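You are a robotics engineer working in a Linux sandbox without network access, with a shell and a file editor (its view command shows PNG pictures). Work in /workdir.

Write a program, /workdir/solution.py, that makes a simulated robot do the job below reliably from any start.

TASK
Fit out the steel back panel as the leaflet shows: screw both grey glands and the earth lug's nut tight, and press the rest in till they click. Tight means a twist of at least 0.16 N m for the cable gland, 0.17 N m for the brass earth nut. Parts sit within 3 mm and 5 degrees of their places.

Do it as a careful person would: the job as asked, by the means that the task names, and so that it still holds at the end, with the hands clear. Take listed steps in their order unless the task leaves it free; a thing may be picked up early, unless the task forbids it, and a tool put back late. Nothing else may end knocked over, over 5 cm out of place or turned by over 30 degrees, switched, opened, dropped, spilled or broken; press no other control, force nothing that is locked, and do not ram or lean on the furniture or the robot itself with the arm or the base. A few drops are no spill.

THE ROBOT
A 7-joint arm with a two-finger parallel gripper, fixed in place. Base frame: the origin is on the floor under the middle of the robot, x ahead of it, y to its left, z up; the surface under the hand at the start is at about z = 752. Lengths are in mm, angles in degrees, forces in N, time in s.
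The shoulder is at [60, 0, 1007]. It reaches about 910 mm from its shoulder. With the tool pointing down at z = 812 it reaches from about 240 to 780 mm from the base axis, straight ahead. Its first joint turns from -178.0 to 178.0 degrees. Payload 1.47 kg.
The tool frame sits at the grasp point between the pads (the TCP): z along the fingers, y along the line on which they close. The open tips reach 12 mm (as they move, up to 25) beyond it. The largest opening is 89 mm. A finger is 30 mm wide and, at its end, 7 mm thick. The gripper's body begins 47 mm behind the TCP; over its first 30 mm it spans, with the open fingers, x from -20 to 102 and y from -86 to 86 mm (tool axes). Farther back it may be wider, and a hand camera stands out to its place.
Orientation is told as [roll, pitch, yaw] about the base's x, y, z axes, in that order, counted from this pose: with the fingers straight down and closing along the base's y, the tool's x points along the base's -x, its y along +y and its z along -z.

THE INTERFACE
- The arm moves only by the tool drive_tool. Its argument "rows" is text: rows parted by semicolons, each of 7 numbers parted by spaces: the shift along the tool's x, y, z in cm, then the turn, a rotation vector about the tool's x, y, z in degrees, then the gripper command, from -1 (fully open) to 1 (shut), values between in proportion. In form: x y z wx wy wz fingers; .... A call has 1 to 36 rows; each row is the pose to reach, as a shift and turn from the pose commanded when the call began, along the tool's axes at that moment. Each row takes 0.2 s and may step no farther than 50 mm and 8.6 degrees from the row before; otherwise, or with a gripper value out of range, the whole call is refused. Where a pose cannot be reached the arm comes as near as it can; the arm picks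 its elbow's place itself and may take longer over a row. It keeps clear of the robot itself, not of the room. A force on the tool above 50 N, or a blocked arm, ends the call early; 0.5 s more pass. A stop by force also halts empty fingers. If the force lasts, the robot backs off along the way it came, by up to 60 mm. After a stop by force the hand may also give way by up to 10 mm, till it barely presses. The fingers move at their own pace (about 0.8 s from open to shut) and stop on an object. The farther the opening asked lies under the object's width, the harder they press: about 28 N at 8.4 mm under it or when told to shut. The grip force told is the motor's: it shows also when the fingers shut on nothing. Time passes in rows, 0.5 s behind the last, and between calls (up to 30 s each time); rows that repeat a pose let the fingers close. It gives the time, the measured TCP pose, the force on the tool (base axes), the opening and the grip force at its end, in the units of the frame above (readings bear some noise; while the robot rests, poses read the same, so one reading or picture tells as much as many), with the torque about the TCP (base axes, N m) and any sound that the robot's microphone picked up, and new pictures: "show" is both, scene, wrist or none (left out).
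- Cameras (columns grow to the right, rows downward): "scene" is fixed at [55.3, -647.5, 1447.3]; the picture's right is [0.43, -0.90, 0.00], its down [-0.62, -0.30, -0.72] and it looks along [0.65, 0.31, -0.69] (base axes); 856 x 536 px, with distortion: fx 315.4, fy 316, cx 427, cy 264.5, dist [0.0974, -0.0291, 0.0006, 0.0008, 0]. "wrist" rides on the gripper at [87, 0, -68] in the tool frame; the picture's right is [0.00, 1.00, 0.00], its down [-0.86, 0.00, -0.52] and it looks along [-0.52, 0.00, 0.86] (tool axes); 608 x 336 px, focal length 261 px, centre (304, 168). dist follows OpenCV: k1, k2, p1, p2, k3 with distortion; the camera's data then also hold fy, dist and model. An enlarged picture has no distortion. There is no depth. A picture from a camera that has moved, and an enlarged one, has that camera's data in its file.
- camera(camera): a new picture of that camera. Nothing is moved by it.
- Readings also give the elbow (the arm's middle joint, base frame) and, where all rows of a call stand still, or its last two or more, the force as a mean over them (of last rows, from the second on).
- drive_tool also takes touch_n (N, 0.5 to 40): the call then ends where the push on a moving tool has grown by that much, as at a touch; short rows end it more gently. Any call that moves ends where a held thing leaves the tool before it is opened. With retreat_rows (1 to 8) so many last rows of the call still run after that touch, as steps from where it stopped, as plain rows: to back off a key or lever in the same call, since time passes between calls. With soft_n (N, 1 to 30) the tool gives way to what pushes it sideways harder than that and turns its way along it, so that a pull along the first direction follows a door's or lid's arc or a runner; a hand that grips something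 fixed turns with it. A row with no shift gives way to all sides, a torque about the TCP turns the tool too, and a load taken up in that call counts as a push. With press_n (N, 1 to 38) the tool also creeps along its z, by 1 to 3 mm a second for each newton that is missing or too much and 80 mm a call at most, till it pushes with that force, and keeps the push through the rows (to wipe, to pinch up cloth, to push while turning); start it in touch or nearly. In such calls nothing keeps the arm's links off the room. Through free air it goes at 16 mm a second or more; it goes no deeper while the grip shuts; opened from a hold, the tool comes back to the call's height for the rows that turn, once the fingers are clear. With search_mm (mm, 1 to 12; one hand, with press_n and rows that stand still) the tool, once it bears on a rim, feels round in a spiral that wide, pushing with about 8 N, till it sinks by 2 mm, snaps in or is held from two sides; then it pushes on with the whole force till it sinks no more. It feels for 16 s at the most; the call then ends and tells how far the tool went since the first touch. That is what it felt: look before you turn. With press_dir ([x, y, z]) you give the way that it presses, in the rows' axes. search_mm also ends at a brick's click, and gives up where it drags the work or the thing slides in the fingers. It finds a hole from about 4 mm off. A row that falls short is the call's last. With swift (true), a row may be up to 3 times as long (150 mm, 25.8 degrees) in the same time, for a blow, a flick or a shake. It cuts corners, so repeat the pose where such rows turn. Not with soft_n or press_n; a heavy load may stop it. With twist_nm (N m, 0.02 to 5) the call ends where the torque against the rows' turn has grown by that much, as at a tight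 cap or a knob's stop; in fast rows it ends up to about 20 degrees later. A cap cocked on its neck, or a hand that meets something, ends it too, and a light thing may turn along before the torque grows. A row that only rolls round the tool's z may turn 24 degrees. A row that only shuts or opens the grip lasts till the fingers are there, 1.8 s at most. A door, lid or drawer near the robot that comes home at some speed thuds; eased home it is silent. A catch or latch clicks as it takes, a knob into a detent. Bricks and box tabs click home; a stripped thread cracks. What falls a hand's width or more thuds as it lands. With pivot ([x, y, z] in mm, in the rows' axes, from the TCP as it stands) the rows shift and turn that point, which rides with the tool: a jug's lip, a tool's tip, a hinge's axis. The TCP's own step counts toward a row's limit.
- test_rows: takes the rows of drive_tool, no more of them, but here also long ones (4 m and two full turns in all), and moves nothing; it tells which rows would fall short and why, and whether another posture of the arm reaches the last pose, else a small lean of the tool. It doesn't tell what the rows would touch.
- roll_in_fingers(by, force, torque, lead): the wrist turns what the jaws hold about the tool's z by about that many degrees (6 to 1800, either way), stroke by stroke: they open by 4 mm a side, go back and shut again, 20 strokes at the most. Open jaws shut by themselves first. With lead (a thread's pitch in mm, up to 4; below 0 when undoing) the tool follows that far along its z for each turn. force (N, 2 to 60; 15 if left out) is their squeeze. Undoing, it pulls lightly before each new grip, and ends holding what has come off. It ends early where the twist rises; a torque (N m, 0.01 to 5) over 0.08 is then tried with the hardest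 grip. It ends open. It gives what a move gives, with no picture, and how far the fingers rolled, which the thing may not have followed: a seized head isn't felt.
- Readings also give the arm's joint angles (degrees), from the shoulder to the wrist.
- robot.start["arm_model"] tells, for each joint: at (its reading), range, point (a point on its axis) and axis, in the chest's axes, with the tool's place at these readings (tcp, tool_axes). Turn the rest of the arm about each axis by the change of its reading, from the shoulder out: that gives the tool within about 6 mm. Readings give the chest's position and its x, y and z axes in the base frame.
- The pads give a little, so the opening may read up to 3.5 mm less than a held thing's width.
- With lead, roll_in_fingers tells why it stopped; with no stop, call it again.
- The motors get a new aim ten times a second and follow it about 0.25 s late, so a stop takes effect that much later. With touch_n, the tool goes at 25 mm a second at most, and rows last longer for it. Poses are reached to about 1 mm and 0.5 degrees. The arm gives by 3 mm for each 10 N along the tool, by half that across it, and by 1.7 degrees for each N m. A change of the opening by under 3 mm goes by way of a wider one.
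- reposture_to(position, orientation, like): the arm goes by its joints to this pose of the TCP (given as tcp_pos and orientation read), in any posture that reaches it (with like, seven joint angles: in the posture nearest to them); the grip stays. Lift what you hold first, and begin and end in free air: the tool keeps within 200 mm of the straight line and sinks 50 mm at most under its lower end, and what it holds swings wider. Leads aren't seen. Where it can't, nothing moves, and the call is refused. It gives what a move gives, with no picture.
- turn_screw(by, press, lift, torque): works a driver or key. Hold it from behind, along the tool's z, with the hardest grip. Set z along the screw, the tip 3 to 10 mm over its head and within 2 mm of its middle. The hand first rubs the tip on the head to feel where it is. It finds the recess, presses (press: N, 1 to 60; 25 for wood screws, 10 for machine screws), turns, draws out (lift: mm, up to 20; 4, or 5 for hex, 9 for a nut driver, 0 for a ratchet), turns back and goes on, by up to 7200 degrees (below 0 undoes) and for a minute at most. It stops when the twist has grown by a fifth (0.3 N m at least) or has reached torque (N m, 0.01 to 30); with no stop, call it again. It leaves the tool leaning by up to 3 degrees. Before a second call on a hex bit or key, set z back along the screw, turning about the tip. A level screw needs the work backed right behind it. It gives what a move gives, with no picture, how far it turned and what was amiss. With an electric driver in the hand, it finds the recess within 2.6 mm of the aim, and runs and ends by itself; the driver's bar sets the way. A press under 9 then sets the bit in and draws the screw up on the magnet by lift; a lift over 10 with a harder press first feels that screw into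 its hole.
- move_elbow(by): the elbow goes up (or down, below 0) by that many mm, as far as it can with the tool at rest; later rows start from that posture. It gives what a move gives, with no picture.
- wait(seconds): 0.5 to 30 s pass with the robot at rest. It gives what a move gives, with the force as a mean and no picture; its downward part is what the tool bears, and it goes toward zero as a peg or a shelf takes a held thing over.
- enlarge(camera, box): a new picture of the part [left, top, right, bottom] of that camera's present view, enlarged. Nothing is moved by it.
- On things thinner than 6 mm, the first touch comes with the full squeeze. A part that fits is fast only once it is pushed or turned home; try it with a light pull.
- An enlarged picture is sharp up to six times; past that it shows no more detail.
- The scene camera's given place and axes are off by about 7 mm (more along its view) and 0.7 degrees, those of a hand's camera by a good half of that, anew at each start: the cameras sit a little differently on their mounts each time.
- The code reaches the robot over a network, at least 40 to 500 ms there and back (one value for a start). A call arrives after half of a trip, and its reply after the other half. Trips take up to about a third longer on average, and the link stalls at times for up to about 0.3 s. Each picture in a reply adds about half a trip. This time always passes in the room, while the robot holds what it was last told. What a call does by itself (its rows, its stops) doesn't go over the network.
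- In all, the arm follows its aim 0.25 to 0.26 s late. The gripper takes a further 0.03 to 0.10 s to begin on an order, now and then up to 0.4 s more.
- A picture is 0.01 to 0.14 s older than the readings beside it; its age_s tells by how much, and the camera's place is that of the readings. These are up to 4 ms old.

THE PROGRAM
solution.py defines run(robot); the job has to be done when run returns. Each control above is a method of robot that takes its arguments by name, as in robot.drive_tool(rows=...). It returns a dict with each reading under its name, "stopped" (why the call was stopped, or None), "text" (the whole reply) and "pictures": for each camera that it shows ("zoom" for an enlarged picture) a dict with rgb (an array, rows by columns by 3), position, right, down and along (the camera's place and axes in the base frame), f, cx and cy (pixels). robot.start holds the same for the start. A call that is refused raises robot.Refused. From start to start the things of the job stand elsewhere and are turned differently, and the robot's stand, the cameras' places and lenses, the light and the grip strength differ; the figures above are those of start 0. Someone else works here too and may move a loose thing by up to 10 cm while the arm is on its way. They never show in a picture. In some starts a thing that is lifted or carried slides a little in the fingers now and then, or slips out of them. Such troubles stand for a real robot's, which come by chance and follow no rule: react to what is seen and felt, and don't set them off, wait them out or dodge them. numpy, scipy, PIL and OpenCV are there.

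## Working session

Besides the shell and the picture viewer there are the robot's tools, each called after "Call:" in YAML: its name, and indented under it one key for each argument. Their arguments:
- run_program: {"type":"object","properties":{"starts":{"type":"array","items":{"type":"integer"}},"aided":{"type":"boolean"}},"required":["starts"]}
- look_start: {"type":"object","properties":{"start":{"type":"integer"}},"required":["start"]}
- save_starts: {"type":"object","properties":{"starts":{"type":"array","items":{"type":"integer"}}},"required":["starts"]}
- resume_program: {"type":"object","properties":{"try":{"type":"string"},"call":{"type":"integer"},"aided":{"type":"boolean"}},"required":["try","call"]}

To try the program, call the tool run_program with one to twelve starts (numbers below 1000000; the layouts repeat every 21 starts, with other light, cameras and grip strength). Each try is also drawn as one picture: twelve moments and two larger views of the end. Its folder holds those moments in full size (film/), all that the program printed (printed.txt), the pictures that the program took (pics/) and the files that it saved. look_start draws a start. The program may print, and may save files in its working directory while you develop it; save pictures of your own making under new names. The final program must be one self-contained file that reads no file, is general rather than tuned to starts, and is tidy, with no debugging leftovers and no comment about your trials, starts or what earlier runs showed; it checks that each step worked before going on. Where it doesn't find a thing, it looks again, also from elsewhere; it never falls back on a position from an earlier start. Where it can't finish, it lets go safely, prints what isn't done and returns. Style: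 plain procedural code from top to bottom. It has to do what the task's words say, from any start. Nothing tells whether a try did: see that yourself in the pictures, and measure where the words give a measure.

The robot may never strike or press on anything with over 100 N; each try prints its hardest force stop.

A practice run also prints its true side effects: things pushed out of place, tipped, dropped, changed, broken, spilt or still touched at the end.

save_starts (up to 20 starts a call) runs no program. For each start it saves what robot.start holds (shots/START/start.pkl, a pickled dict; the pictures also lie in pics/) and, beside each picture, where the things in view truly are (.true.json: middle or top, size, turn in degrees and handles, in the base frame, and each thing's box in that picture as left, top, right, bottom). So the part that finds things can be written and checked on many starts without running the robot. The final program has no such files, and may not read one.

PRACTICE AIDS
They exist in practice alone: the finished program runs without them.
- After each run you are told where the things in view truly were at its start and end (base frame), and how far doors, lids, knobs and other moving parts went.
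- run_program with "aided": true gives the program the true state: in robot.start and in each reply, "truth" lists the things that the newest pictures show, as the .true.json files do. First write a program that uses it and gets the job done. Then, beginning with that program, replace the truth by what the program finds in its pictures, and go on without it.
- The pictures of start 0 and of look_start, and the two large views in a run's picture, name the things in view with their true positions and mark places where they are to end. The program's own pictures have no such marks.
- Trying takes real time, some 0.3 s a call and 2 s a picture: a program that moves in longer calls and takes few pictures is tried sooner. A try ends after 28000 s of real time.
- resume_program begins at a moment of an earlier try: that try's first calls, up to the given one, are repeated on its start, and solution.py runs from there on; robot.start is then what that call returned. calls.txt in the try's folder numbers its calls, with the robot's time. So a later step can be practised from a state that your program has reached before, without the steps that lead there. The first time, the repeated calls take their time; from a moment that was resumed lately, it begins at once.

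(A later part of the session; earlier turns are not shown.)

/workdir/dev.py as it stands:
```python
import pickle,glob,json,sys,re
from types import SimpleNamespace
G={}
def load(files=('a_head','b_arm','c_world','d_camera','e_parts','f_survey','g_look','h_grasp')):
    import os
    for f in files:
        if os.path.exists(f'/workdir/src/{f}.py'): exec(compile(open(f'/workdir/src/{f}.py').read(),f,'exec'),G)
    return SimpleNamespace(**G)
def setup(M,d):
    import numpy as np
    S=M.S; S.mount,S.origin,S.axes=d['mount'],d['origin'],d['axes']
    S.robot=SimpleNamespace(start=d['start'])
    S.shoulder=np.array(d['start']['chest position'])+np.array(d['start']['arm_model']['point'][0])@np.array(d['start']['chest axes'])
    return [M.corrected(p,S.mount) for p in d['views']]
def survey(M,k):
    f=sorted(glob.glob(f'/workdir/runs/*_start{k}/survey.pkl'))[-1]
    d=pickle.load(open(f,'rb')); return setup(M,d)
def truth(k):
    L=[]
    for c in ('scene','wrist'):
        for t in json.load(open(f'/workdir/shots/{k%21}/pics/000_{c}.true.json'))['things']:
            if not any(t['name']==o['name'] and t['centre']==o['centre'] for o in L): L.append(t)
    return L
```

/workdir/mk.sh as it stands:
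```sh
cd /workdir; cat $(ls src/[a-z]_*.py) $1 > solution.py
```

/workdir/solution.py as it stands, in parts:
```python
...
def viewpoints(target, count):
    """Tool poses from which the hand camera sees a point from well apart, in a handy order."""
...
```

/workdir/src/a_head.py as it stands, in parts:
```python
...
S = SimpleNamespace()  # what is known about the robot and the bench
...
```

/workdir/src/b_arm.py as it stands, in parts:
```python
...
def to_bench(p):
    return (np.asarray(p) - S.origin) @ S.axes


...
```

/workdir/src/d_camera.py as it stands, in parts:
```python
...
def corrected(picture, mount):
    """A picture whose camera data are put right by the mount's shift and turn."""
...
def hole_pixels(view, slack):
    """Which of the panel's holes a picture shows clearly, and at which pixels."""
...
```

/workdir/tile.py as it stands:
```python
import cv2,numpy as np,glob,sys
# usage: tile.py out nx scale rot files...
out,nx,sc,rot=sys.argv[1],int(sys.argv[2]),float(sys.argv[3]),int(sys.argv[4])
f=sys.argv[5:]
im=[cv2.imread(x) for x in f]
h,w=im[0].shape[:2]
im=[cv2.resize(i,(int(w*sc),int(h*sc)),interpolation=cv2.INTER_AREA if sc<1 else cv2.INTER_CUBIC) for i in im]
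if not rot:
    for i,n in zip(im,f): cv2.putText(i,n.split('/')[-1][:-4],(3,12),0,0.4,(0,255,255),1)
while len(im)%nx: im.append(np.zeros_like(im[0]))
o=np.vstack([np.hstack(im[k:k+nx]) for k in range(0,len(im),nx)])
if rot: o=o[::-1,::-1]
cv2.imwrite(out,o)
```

Call:
run_program:
  starts: [10,11,12,13,14,15,16,17,18,19]
  aided: true

```text
start 10: the program ran to its end; ended at 402 s after 237 calls; force stops 0; side effects: none; picture: runs/017_start10/film.png
truly, at the start (base frame, mm): earth lug middle [520.0, 17.0, 767.0], turned -90.0 degrees; rubber buffer middle [255.0, 486.0, 750.0], turned 54.0 degrees; rubber buffer middle [449.0, 738.0, 750.0], turned -169.0 degrees; rubber buffer middle [449.0, 524.0, 757.0], turned 180.0 degrees; rubber buffer middle [260.0, 291.0, 750.0], turned 108.0 degrees; stepped grommet middle [250.0, 613.0, 752.0], turned 27.0 degrees; stepped grommet middle [577.0, 420.0, 752.0], turned 85.0 degrees; stepped grommet middle [255.0, 775.0, 752.0], turned -67.0 degrees; cable clip middle [239.0, 95.0, 751.0], turned 10.0 degrees; cable clip middle [581.0, 85.0, 751.0], turned 172.0 degrees; cable clip middle [404.0, -112.0, 751.0], turned -12.0 degrees; vent grille middle [509.0, 636.0, 757.0], turned -90.0 degrees; green signal lamp middle [673.0, 90.0, 754.0], turned 25.0 degrees; red signal lamp middle [260.0, 157.0, 754.0], turned 34.0 degrees; cable gland middle [262.0, 20.0, 753.0], turned 88.0 degrees; cable gland middle [565.0, 205.0, 758.0], turned 66.0 degrees
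truly, at the end (base frame, mm): earth lug middle [520.0, 17.0, 767.0], turned -90.0 degrees; rubber buffer middle [449.0, 738.0, 750.0], turned -169.0 degrees; rubber buffer middle [260.0, 291.0, 750.0], turned 108.0 degrees; cable clip middle [239.0, 95.0, 751.0], turned 10.0 degrees; cable clip middle [581.0, 85.0, 751.0], turned 172.0 degrees; cable clip middle [404.0, -112.0, 751.0], turned -12.0 degrees; vent grille middle [509.0, 636.0, 757.0], turned -90.0 degrees; green signal lamp middle [673.0, 90.0, 754.0], turned 25.0 degrees; red signal lamp middle [260.0, 157.0, 754.0], turned 34.0 degrees; cable gland middle [262.0, 20.0, 753.0], turned 88.0 degrees; cable gland middle [565.0, 205.0, 758.0], turned 66.0 degrees; brass earth nut middle [316.0, -116.0, 749.0], turned 125.0 degrees
done True [424.2 301.8 730.6] 22 0 []

start 11: the program ran to its end; ended at 278 s after 229 calls; force stops 0; side effects: none; picture: runs/017_start11/film.png
truly, at the start (base frame, mm): earth lug middle [312.0, -572.0, 767.0], turned -135.0 degrees; rubber buffer middle [815.0, 24.0, 750.0], turned -9.0 degrees; rubber buffer middle [513.0, 39.0, 750.0], turned -136.0 degrees; rubber buffer middle [309.0, -199.0, 750.0], turned 75.0 degrees; rubber buffer middle [539.0, -13.0, 751.0], turned 99.0 degrees; stepped grommet middle [720.0, 47.0, 752.0], turned -64.0 degrees; stepped grommet middle [607.0, 103.0, 752.0], turned 98.0 degrees; stepped grommet middle [810.0, -223.0, 752.0], turned 16.0 degrees; cable clip middle [93.0, -407.0, 751.0], turned 33.0 degrees; cable clip middle [349.0, -673.0, 751.0], turned 26.0 degrees; cable clip middle [278.0, -238.0, 751.0], turned 142.0 degrees; vent grille middle [882.0, -106.0, 748.0], turned 40.0 degrees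; green signal lamp middle [199.0, -348.0, 754.0], turned 94.0 degrees; red signal lamp middle [69.0, -553.0, 754.0], turned -51.0 degrees; cable gland middle [217.0, -268.0, 758.0], turned -93.0 degrees; cable gland middle [52.0, -612.0, 758.0], turned 123.0 degrees
truly, at the end (base frame, mm): earth lug middle [312.0, -572.0, 767.0], turned -135.0 degrees; rubber buffer middle [815.0, 24.0, 750.0], turned -9.0 degrees; rubber buffer middle [513.0, 39.0, 750.0], turned -136.0 degrees; rubber buffer middle [309.0, -199.0, 750.0], turned 75.0 degrees; rubber buffer middle [539.0, -13.0, 751.0], turned 99.0 degrees; stepped grommet middle [720.0, 47.0, 752.0], turned -64.0 degrees; stepped grommet middle [607.0, 103.0, 752.0], turned 98.0 degrees; stepped grommet middle [810.0, -223.0, 752.0], turned 16.0 degrees; cable clip middle [93.0, -407.0, 751.0], turned 33.0 degrees; cable clip middle [349.0, -673.0, 751.0], turned 26.0 degrees; cable clip middle [278.0, -238.0, 751.0], turned 142.0 degrees; vent grille middle [882.0, -106.0, 748.0], turned 40.0 degrees; green signal lamp middle [199.0, -348.0, 754.0], turned 94.0 degrees; red signal lamp middle [69.0, -553.0, 754.0], turned -51.0 degrees; cable gland middle [217.0, -268.0, 758.0], turned -93.0 degrees; cable gland middle [52.0, -612.0, 758.0], turned 123.0 degrees
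done True [ 442.2 -300.6  740.3] 20 0 []

start 12: the program ran to its end; ended at 358 s after 238 calls; force stops 0; side effects: none; picture: runs/017_start12/film.png
truly, at the start (base frame, mm): earth lug middle [238.0, -568.0, 767.0], turned -135.0 degrees; rubber buffer middle [664.0, -113.0, 753.0], turned 180.0 degrees; rubber buffer middle [676.0, -257.0, 750.0], turned -63.0 degrees; rubber buffer middle [736.0, -34.0, 750.0], turned 108.0 degrees; rubber buffer middle [536.0, 122.0, 750.0], turned 65.0 degrees; stepped grommet middle [535.0, -391.0, 752.0], turned -174.0 degrees; stepped grommet middle [484.0, 60.0, 752.0], turned 32.0 degrees; stepped grommet middle [625.0, -294.0, 752.0], turned 180.0 degrees; cable clip middle [128.0, -293.0, 751.0], turned -115.0 degrees; cable clip middle [406.0, -480.0, 748.0], turned 40.0 degrees; cable clip middle [28.0, -578.0, 751.0], turned 109.0 degrees; vent grille middle [682.0, 51.0, 748.0], turned -157.0 degrees; green signal lamp middle [-15.0, -553.0, 754.0], turned -145.0 degrees; red signal lamp middle [368.0, -653.0, 754.0], turned 69.0 degrees; cable gland middle [213.0, -205.0, 758.0], turned 50.0 degrees; cable gland middle [143.0, -697.0, 758.0], turned -98.0 degrees
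truly, at the end (base frame, mm): earth lug middle [238.0, -568.0, 767.0], turned -135.0 degrees; rubber buffer middle [664.0, -113.0, 753.0], turned 180.0 degrees; rubber buffer middle [676.0, -257.0, 750.0], turned -63.0 degrees; rubber buffer middle [736.0, -34.0, 750.0], turned 108.0 degrees; rubber buffer middle [536.0, 122.0, 750.0], turned 65.0 degrees; stepped grommet middle [535.0, -391.0, 752.0], turned -174.0 degrees; stepped grommet middle [484.0, 60.0, 752.0], turned 32.0 degrees; stepped grommet middle [625.0, -294.0, 752.0], turned 180.0 degrees; cable clip middle [128.0, -293.0, 751.0], turned -115.0 degrees; cable clip middle [406.0, -480.0, 748.0], turned 40.0 degrees; cable clip middle [28.0, -578.0, 751.0], turned 109.0 degrees; vent grille middle [682.0, 51.0, 748.0], turned -157.0 degrees; green signal lamp middle [-15.0, -553.0, 754.0], turned -145.0 degrees; red signal lamp middle [368.0, -653.0, 754.0], turned 69.0 degrees; cable gland middle [213.0, -205.0, 758.0], turned 50.0 degrees; cable gland middle [143.0, -697.0, 758.0], turned -98.0 degrees
done True [ 371.4 -300.7  739.6] 20 0 []

start 13: the program ran to its end; ended at 264 s after 225 calls; force stops 0; side effects: none; picture: runs/017_start13/film.png
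truly, at the start (base frame, mm): earth lug middle [570.0, -330.0, 767.0], turned -89.0 degrees; rubber buffer middle [319.0, 288.0, 750.0], turned 12.0 degrees; rubber buffer middle [559.0, 289.0, 753.0], turned 157.0 degrees; rubber buffer middle [326.0, 342.0, 750.0], turned -49.0 degrees; rubber buffer middle [327.0, 179.0, 750.0], turned -28.0 degrees; stepped grommet middle [322.0, -73.0, 752.0], turned 81.0 degrees; stepped grommet middle [584.0, 393.0, 752.0], turned 106.0 degrees; stepped grommet middle [391.0, 378.0, 752.0], turned -68.0 degrees; cable clip middle [642.0, -105.0, 751.0], turned 163.0 degrees; cable clip middle [295.0, -449.0, 751.0], turned -24.0 degrees; cable clip middle [655.0, -357.0, 751.0], turned -85.0 degrees; vent grille middle [307.0, 86.0, 751.0], turned -160.0 degrees; green signal lamp middle [447.0, -512.0, 754.0], turned 150.0 degrees; red signal lamp middle [605.0, -504.0, 754.0], turned 107.0 degrees; cable gland middle [617.0, -408.0, 758.0], turned 76.0 degrees; cable gland middle [646.0, -258.0, 758.0], turned 74.0 degrees
truly, at the end (base frame, mm): earth lug middle [570.0, -330.0, 767.0], turned -89.0 degrees; rubber buffer middle [319.0, 288.0, 750.0], turned 12.0 degrees; rubber buffer middle [559.0, 289.0, 753.0], turned 157.0 degrees; rubber buffer middle [326.0, 342.0, 750.0], turned -49.0 degrees; rubber buffer middle [327.0, 179.0, 750.0], turned -28.0 degrees; stepped grommet middle [322.0, -73.0, 752.0], turned 81.0 degrees; stepped grommet middle [584.0, 393.0, 752.0], turned 106.0 degrees; stepped grommet middle [391.0, 378.0, 752.0], turned -68.0 degrees; cable clip middle [642.0, -105.0, 751.0], turned 163.0 degrees; cable clip middle [295.0, -449.0, 751.0], turned -24.0 degrees; cable clip middle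 [655.0, -357.0, 751.0], turned -85.0 degrees; vent grille middle [307.0, 86.0, 751.0], turned -160.0 degrees; green signal lamp middle [447.0, -512.0, 754.0], turned 150.0 degrees; red signal lamp middle [605.0, -504.0, 754.0], turned 107.0 degrees; cable gland middle [617.0, -408.0, 758.0], turned 76.0 degrees; cable gland middle [646.0, -258.0, 758.0], turned 74.0 degrees
done True [475.1 -50.3 740.4] 22 0 []

start 14: the program ran to its end; ended at 281 s after 230 calls; force stops 0; side effects: none; picture: runs/017_start14/film.png
truly, at the start (base frame, mm): earth lug middle [520.0, 17.0, 767.0], turned -90.0 degrees; rubber buffer middle [601.0, 616.0, 750.0], turned -138.0 degrees; rubber buffer middle [242.0, 512.0, 750.0], turned 138.0 degrees; rubber buffer middle [260.0, 398.0, 750.0], turned 59.0 degrees; rubber buffer middle [259.0, 596.0, 750.0], turned 153.0 degrees; stepped grommet middle [590.0, 510.0, 752.0], turned 127.0 degrees; stepped grommet middle [395.0, 559.0, 761.0], turned -90.0 degrees; stepped grommet middle [580.0, 443.0, 752.0], turned 16.0 degrees; cable clip middle [264.0, -78.0, 751.0], turned -165.0 degrees; cable clip middle [240.0, 217.0, 751.0], turned -36.0 degrees; cable clip middle [375.0, -118.0, 751.0], turned 65.0 degrees; green signal lamp middle [621.0, 6.0, 754.0], turned -10.0 degrees; red signal lamp middle [588.0, 142.0, 754.0], turned -11.0 degrees; cable gland middle [583.0, 323.0, 753.0], turned -97.0 degrees; cable gland middle [562.0, 228.0, 758.0], turned 68.0 degrees; brass earth nut middle [505.0, 81.0, 755.0], turned 176.0 degrees
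truly, at the end (base frame, mm): earth lug middle [520.0, 17.0, 767.0], turned -90.0 degrees; rubber buffer middle [601.0, 616.0, 750.0], turned -138.0 degrees; rubber buffer middle [242.0, 512.0, 750.0], turned 138.0 degrees; rubber buffer middle [260.0, 398.0, 750.0], turned 59.0 degrees; rubber buffer middle [259.0, 596.0, 750.0], turned 153.0 degrees; stepped grommet middle [590.0, 510.0, 752.0], turned 127.0 degrees; stepped grommet middle [395.0, 559.0, 761.0], turned -90.0 degrees; stepped grommet middle [580.0, 443.0, 752.0], turned 16.0 degrees; cable clip middle [264.0, -78.0, 751.0], turned -165.0 degrees; cable clip middle [240.0, 217.0, 751.0], turned -36.0 degrees; cable clip middle [375.0, -118.0, 751.0], turned 65.0 degrees; green signal lamp middle [621.0, 6.0, 754.0], turned -10.0 degrees; red signal lamp middle [588.0, 142.0, 754.0], turned -11.0 degrees; cable gland middle [583.0, 323.0, 753.0], turned -97.0 degrees; cable gland middle [562.0, 228.0, 758.0], turned 68.0 degrees; brass earth nut middle [505.0, 81.0, 755.0], turned 176.0 degrees
done True [424.5 302.3 735.5] 22 0 []

start 15: the program ran to its end; ended at 269 s after 232 calls; force stops 0; side effects: none; picture: runs/017_start15/film.png
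truly, at the start (base frame, mm): earth lug middle [566.0, -437.0, 767.0], turned -96.0 degrees; rubber buffer middle [632.0, 17.0, 750.0], turned -58.0 degrees; rubber buffer middle [564.0, 339.0, 750.0], turned -141.0 degrees; rubber buffer middle [632.0, 279.0, 750.0], turned 111.0 degrees; rubber buffer middle [340.0, 166.0, 750.0], turned -140.0 degrees; stepped grommet middle [519.0, 284.0, 752.0], turned -158.0 degrees; stepped grommet middle [552.0, 171.0, 755.0], turned 133.0 degrees; stepped grommet middle [363.0, 290.0, 752.0], turned 12.0 degrees; cable clip middle [639.0, -273.0, 751.0], turned 40.0 degrees; cable clip middle [358.0, -371.0, 751.0], turned 180.0 degrees; cable clip middle [315.0, -338.0, 751.0], turned 1.0 degrees; vent grille middle [727.0, 168.0, 748.0], turned 24.0 degrees; green signal lamp middle [307.0, -175.0, 754.0], turned -17.0 degrees; red signal lamp middle [426.0, -629.0, 751.0], turned -22.0 degrees; cable gland middle [538.0, -626.0, 753.0], turned -139.0 degrees; cable gland middle [301.0, -419.0, 758.0], turned 121.0 degrees
truly, at the end (base frame, mm): earth lug middle [566.0, -437.0, 767.0], turned -96.0 degrees; rubber buffer middle [632.0, 17.0, 750.0], turned -58.0 degrees; cable clip middle [639.0, -273.0, 751.0], turned 40.0 degrees; cable clip middle [358.0, -371.0, 751.0], turned 180.0 degrees; cable clip middle [315.0, -338.0, 751.0], turned 1.0 degrees; vent grille middle [727.0, 168.0, 748.0], turned 24.0 degrees; green signal lamp middle [307.0, -175.0, 754.0], turned -17.0 degrees; red signal lamp middle [426.0, -629.0, 751.0], turned -22.0 degrees; cable gland middle [538.0, -626.0, 753.0], turned -139.0 degrees; cable gland middle [301.0, -419.0, 758.0], turned 121.0 degrees; brass earth nut middle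 [585.0, -591.0, 749.0], turned 85.0 degrees; grommet bin middle [810.0, -610.0, 802.0], turned -88.0 degrees
done True [ 475.8 -150.3  740. ] 22 0 []

start 16: the program ran to its end; ended at 377 s after 230 calls; force stops 0; side effects: none; picture: runs/017_start16/film.png
truly, at the start (base frame, mm): earth lug middle [639.0, 238.0, 767.0], turned -45.0 degrees; rubber buffer middle [218.0, 646.0, 753.0], turned -116.0 degrees; rubber buffer middle [247.0, 564.0, 757.0], turned 118.0 degrees; rubber buffer middle [134.0, 366.0, 750.0], turned 88.0 degrees; rubber buffer middle [-33.0, 594.0, 750.0], turned -61.0 degrees; stepped grommet middle [7.0, 485.0, 752.0], turned 179.0 degrees; stepped grommet middle [173.0, 783.0, 752.0], turned 16.0 degrees; stepped grommet middle [413.0, 527.0, 752.0], turned -154.0 degrees; cable clip middle [663.0, 41.0, 751.0], turned -22.0 degrees; cable clip middle [375.0, 155.0, 751.0], turned 118.0 degrees; cable clip middle [496.0, 12.0, 751.0], turned 90.0 degrees; vent grille middle [299.0, 749.0, 748.0], turned 147.0 degrees; green signal lamp middle [786.0, 104.0, 754.0], turned 51.0 degrees; red signal lamp middle [694.0, 308.0, 754.0], turned 152.0 degrees; cable gland middle [551.0, -44.0, 753.0], turned -130.0 degrees; cable gland middle [302.0, 224.0, 758.0], turned 72.0 degrees
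truly, at the end (base frame, mm): earth lug middle [639.0, 238.0, 767.0], turned -45.0 degrees; rubber buffer middle [134.0, 366.0, 750.0], turned 88.0 degrees; stepped grommet middle [7.0, 485.0, 752.0], turned 179.0 degrees; stepped grommet middle [413.0, 527.0, 752.0], turned -154.0 degrees; cable clip middle [663.0, 41.0, 751.0], turned -22.0 degrees; cable clip middle [375.0, 155.0, 751.0], turned 118.0 degrees; cable clip middle [496.0, 12.0, 751.0], turned 90.0 degrees; green signal lamp middle [786.0, 104.0, 754.0], turned 51.0 degrees; red signal lamp middle [694.0, 308.0, 754.0], turned 152.0 degrees; cable gland middle [551.0, -44.0, 753.0], turned -130.0 degrees; cable gland middle [302.0, 224.0, 758.0], turned 72.0 degrees; brass earth nut middle [708.0, 72.0, 749.0], turned 33.0 degrees; grommet bin middle [933.0, 283.0, 802.0], turned -43.0 degrees
done True [372.2 371.2 739.3] 22 0 []

start 17: the program ran to its end; ended at 268 s after 232 calls; force stops 0; side effects: none; picture: runs/017_start17/film.png
truly, at the start (base frame, mm): earth lug middle [570.0, -133.0, 767.0], turned -90.0 degrees; rubber buffer middle [631.0, 596.0, 750.0], turned 143.0 degrees; rubber buffer middle [639.0, 316.0, 750.0], turned -178.0 degrees; rubber buffer middle [284.0, 235.0, 750.0], turned -106.0 degrees; rubber buffer middle [656.0, 404.0, 750.0], turned -110.0 degrees; stepped grommet middle [308.0, 310.0, 752.0], turned -152.0 degrees; stepped grommet middle [311.0, 550.0, 752.0], turned 178.0 degrees; stepped grommet middle [297.0, 464.0, 752.0], turned -152.0 degrees; cable clip middle [288.0, -184.0, 751.0], turned 87.0 degrees; cable clip middle [704.0, -143.0, 751.0], turned 85.0 degrees; cable clip middle [643.0, -56.0, 751.0], turned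 -26.0 degrees; vent grille middle [406.0, 643.0, 748.0], turned 53.0 degrees; green signal lamp middle [506.0, -298.0, 754.0], turned 110.0 degrees; red signal lamp middle [312.0, -121.0, 754.0], turned -102.0 degrees; cable gland middle [366.0, -301.0, 758.0], turned 161.0 degrees; cable gland middle [640.0, -2.0, 758.0], turned -148.0 degrees
truly, at the end (base frame, mm): earth lug middle [570.0, -133.0, 767.0], turned -90.0 degrees; rubber buffer middle [631.0, 596.0, 750.0], turned 143.0 degrees; rubber buffer middle [284.0, 235.0, 750.0], turned -106.0 degrees; rubber buffer middle [656.0, 404.0, 750.0], turned -110.0 degrees; cable clip middle [288.0, -184.0, 751.0], turned 87.0 degrees; cable clip middle [704.0, -143.0, 751.0], turned 85.0 degrees; cable clip middle [643.0, -56.0, 751.0], turned -26.0 degrees; green signal lamp middle [506.0, -298.0, 754.0], turned 110.0 degrees; red signal lamp middle [312.0, -121.0, 754.0], turned -102.0 degrees; cable gland middle [366.0, -301.0, 758.0], turned 161.0 degrees; cable gland middle [640.0, -2.0, 758.0], turned -148.0 degrees; grommet bin middle [810.0, -310.0, 802.0], turned -88.0 degrees
done True [474.8 149.5 739.4] 22 0 []

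start 18: the program did not end by itself; ended at 89 s after 65 calls; force stops 0; side effects: none; picture: runs/017_start18/film.png
truly, at the start (base frame, mm): earth lug middle [620.0, -133.0, 767.0], turned -90.0 degrees; rubber buffer middle [347.0, 439.0, 750.0], turned 64.0 degrees; rubber buffer middle [608.0, 587.0, 750.0], turned 145.0 degrees; rubber buffer middle [497.0, 416.0, 758.0], turned 36.0 degrees; rubber buffer middle [703.0, 507.0, 750.0], turned -131.0 degrees; stepped grommet middle [356.0, 353.0, 752.0], turned -154.0 degrees; stepped grommet middle [473.0, 612.0, 752.0], turned 106.0 degrees; stepped grommet middle [346.0, 218.0, 752.0], turned -153.0 degrees; cable clip middle [471.0, -351.0, 751.0], turned 39.0 degrees; cable clip middle [686.0, -261.0, 751.0], turned -79.0 degrees; cable clip middle [436.0, -285.0, 751.0], turned 27.0 degrees; vent grille middle [610.0, 485.0, 757.0], turned -90.0 degrees; green signal lamp middle [530.0, -300.0, 754.0], turned 94.0 degrees; red signal lamp middle [677.0, -102.0, 751.0], turned -90.0 degrees; cable gland middle [640.0, -302.0, 758.0], turned 94.0 degrees; cable gland middle [690.0, 137.0, 758.0], turned -47.0 degrees
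truly, at the end (base frame, mm): earth lug middle [620.0, -133.0, 767.0], turned -90.0 degrees; rubber buffer middle [347.0, 439.0, 750.0], turned 64.0 degrees; rubber buffer middle [608.0, 587.0, 750.0], turned 145.0 degrees; rubber buffer middle [497.0, 416.0, 758.0], turned 36.0 degrees; rubber buffer middle [703.0, 507.0, 750.0], turned -131.0 degrees; stepped grommet middle [356.0, 353.0, 752.0], turned -154.0 degrees; stepped grommet middle [473.0, 612.0, 752.0], turned 106.0 degrees; stepped grommet middle [346.0, 218.0, 752.0], turned -153.0 degrees; cable clip middle [471.0, -351.0, 751.0], turned 39.0 degrees; cable clip middle [686.0, -261.0, 751.0], turned -79.0 degrees; cable clip middle [436.0, -285.0, 751.0], turned 27.0 degrees; vent grille middle [610.0, 485.0, 757.0], turned -90.0 degrees; green signal lamp middle [530.0, -300.0, 754.0], turned 94.0 degrees; red signal lamp middle [677.0, -102.0, 751.0], turned -90.0 degrees; cable gland middle [640.0, -302.0, 758.0], turned 94.0 degrees; cable gland middle [690.0, 137.0, 758.0], turned -47.0 degrees

start 19: the program ran to its end; ended at 283 s after 225 calls; force stops 0; side effects: none; picture: runs/017_start19/film.png
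truly, at the start (base frame, mm): earth lug middle [670.0, -233.0, 767.0], turned -90.0 degrees; rubber buffer middle [744.0, 207.0, 750.0], turned -154.0 degrees; rubber buffer middle [596.0, 460.0, 751.0], turned 20.0 degrees; rubber buffer middle [395.0, 330.0, 750.0], turned -19.0 degrees; rubber buffer middle [606.0, 530.0, 750.0], turned 113.0 degrees; stepped grommet middle [392.0, 257.0, 752.0], turned -23.0 degrees; stepped grommet middle [396.0, 442.0, 752.0], turned 93.0 degrees; stepped grommet middle [605.0, 310.0, 761.0], turned -90.0 degrees; cable clip middle [524.0, -382.0, 748.0], turned -170.0 degrees; cable clip middle [513.0, -170.0, 753.0], turned 180.0 degrees; cable clip middle [701.0, -382.0, 751.0], turned -129.0 degrees; vent grille middle [660.0, 385.0, 757.0], turned -90.0 degrees; green signal lamp middle [729.0, -156.0, 754.0], turned 71.0 degrees; red signal lamp middle [408.0, 50.0, 754.0], turned -7.0 degrees; cable gland middle [412.0, -102.0, 758.0], turned -35.0 degrees; cable gland middle [740.0, -5.0, 758.0], turned -157.0 degrees
truly, at the end (base frame, mm): rubber buffer middle [596.0, 460.0, 751.0], turned 20.0 degrees; rubber buffer middle [395.0, 330.0, 750.0], turned -19.0 degrees; rubber buffer middle [606.0, 530.0, 750.0], turned 113.0 degrees; stepped grommet middle [392.0, 257.0, 752.0], turned -23.0 degrees; stepped grommet middle [396.0, 442.0, 752.0], turned 93.0 degrees; stepped grommet middle [605.0, 310.0, 761.0], turned -90.0 degrees; cable clip middle [524.0, -382.0, 748.0], turned -170.0 degrees; cable clip middle [513.0, -170.0, 753.0], turned 180.0 degrees; cable clip middle [701.0, -382.0, 751.0], turned -129.0 degrees; vent grille middle [660.0, 385.0, 757.0], turned -90.0 degrees; red signal lamp middle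 [408.0, 50.0, 754.0], turned -7.0 degrees; cable gland middle [412.0, -102.0, 758.0], turned -35.0 degrees; cable gland middle [740.0, -5.0, 758.0], turned -157.0 degrees; brass earth nut middle [634.0, -315.0, 765.0], turned -77.0 degrees; grommet bin middle [910.0, -410.0, 802.0], turned -88.0 degrees
done True [573.7  50.3 740.1] 22 0 [0]
```

```bash
cd /workdir && tail -5 runs/017_start18/printed.txt; cut -d' ' -f4- runs/017_start18/calls.txt | cut -c1-7 | tr '\n' ' '; python3 - <<'E'
import dev,numpy as np,cv2,pickle
M=dev.load(); S=M.S
for k in (10,14,11,13,16):
    d=pickle.load(open(f'runs/017_start{k}/survey.pkl','rb')); dev.setup(M,d)
    V=[M.corrected(p,S.mount) for p in d['cal']]
    print(k,S.mount.round(2),[(int(M.to_bench(v.at)[2]),len(M.hole_pixels(v,5))) for v in V])
d=pickle.load(open(f'runs/017_start10/survey.pkl','rb'))
E
python3 tile.py viz/m.png 4 0.6 0 $(ls runs/017_start18/pics/*zoom.png | head -12)
```

```text
repostu drive_t enlarge repostu drive_t enlarge enlarge repostu drive_t enlarge enlarge repostu repostu drive_t enlarge enlarge repostu repostu drive_t enlarge enlarge repostu drive_t enlarge enlarge repostu drive_t enlarge enlarge repostu drive_t enlarge enlarge repostu drive_t enlarge enlarge repostu drive_t enlarge enlarge repostu drive_t enlarge enlarge repostu drive_t enlarge enlarge repostu drive_t enlarge enlarge repostu drive_t enlarge enlarge repostu drive_t enlarge enlarge repostu drive_t enlarge enlarge 10 [-4.09  0.56  9.78  0.19  0.2  -0.48] [(429, 10), (429, 11), (429, 5), (429, 10), (239, 12), (239, 12)]
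14 [-0.5   1.63  4.85 -0.14  0.32 -0.56] [(429, 10), (429, 11), (428, 5), (428, 10), (239, 10), (239, 11)]
11 [-1.07 -1.    0.25 -0.15 -0.34 -0.13] [(428, 10), (428, 11), (428, 6), (428, 10), (238, 13), (238, 13), (428, 6), (428, 9)]
13 [-1.03 -2.71 -1.43 -0.19 -0.29  0.67] [(428, 10), (428, 11), (428, 6), (428, 10), (429, 6), (429, 9)]
16 [ 1.6   2.41 -1.33  0.31 -0.35  0.1 ] [(427, 10), (427, 11), (427, 6), (426, 10), (238, 10), (238, 10), (426, 6), (426, 9)]
```

View /workdir/viz/m.png

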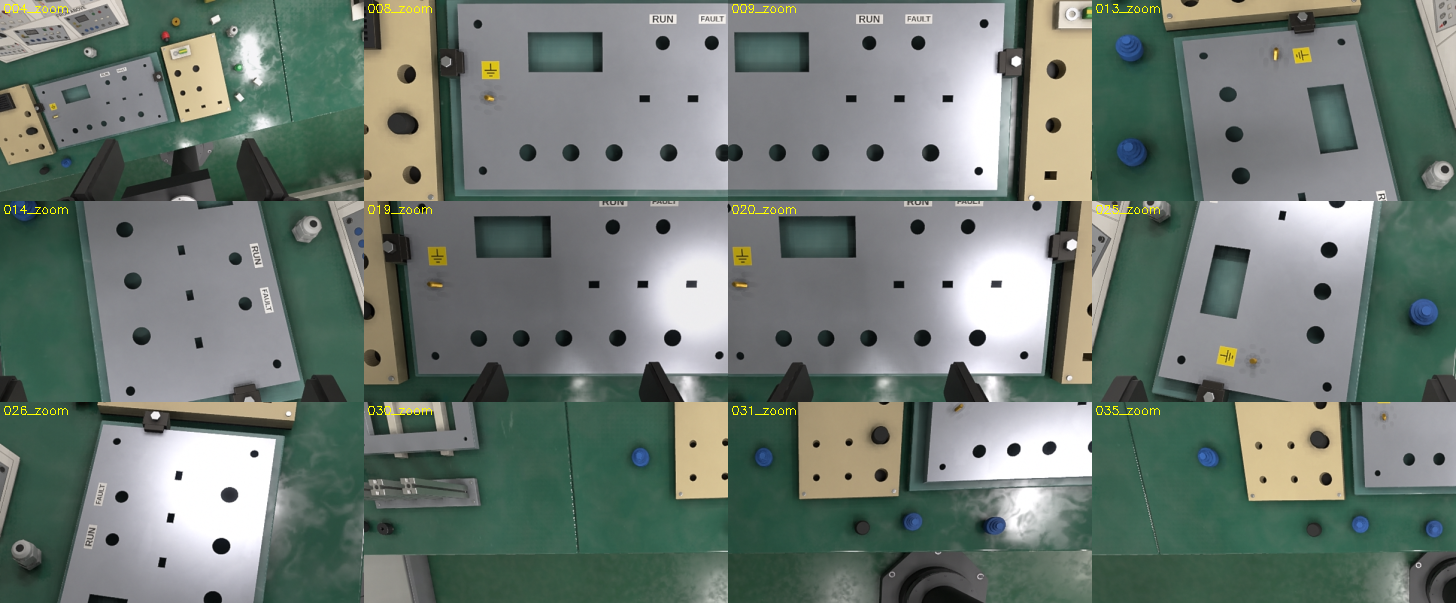

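```bash
cd /workdir
cat > v_close.py <<'E'
import dev,numpy as np,cv2,pickle,sys,glob
M=dev.load(); S=M.S
def close(k):
    f=sorted(glob.glob(f'/workdir/runs/*_start{k}/close.pkl'))[-1]
    V=dev.setup(M,pickle.load(open(f.replace('close','survey'),'rb')))
    return V,pickle.load(open(f,'rb'))
if __name__=='__main__':
    ims=[]
    for a in sys.argv[1:]:
        k,cols=a.split(':'); V,C=close(int(k))
        for i,c in enumerate(C):
            if (c['colour'] in cols.split(',') or str(i) in cols.split(',')) and len(c['views'])==3:
                row=np.hstack([cv2.resize(v['rgb'][:,136:472],(168,168),interpolation=cv2.INTER_AREA) for v in c['views']]); cv2.putText(row,f'{k}:{i}',(3,14),0,.45,(255,255,0),1); ims.append(row)
    while len(ims)%3: ims.append(ims[0]*0)
    cv2.imwrite('viz/m.png',np.vstack([np.hstack(ims[i:i+3]) for i in range(0,len(ims),3)])[...,::-1])
E
python3 v_close.py 12:black 16:black,white 19:white,lug,brass,green
```

```text
(no output)
```

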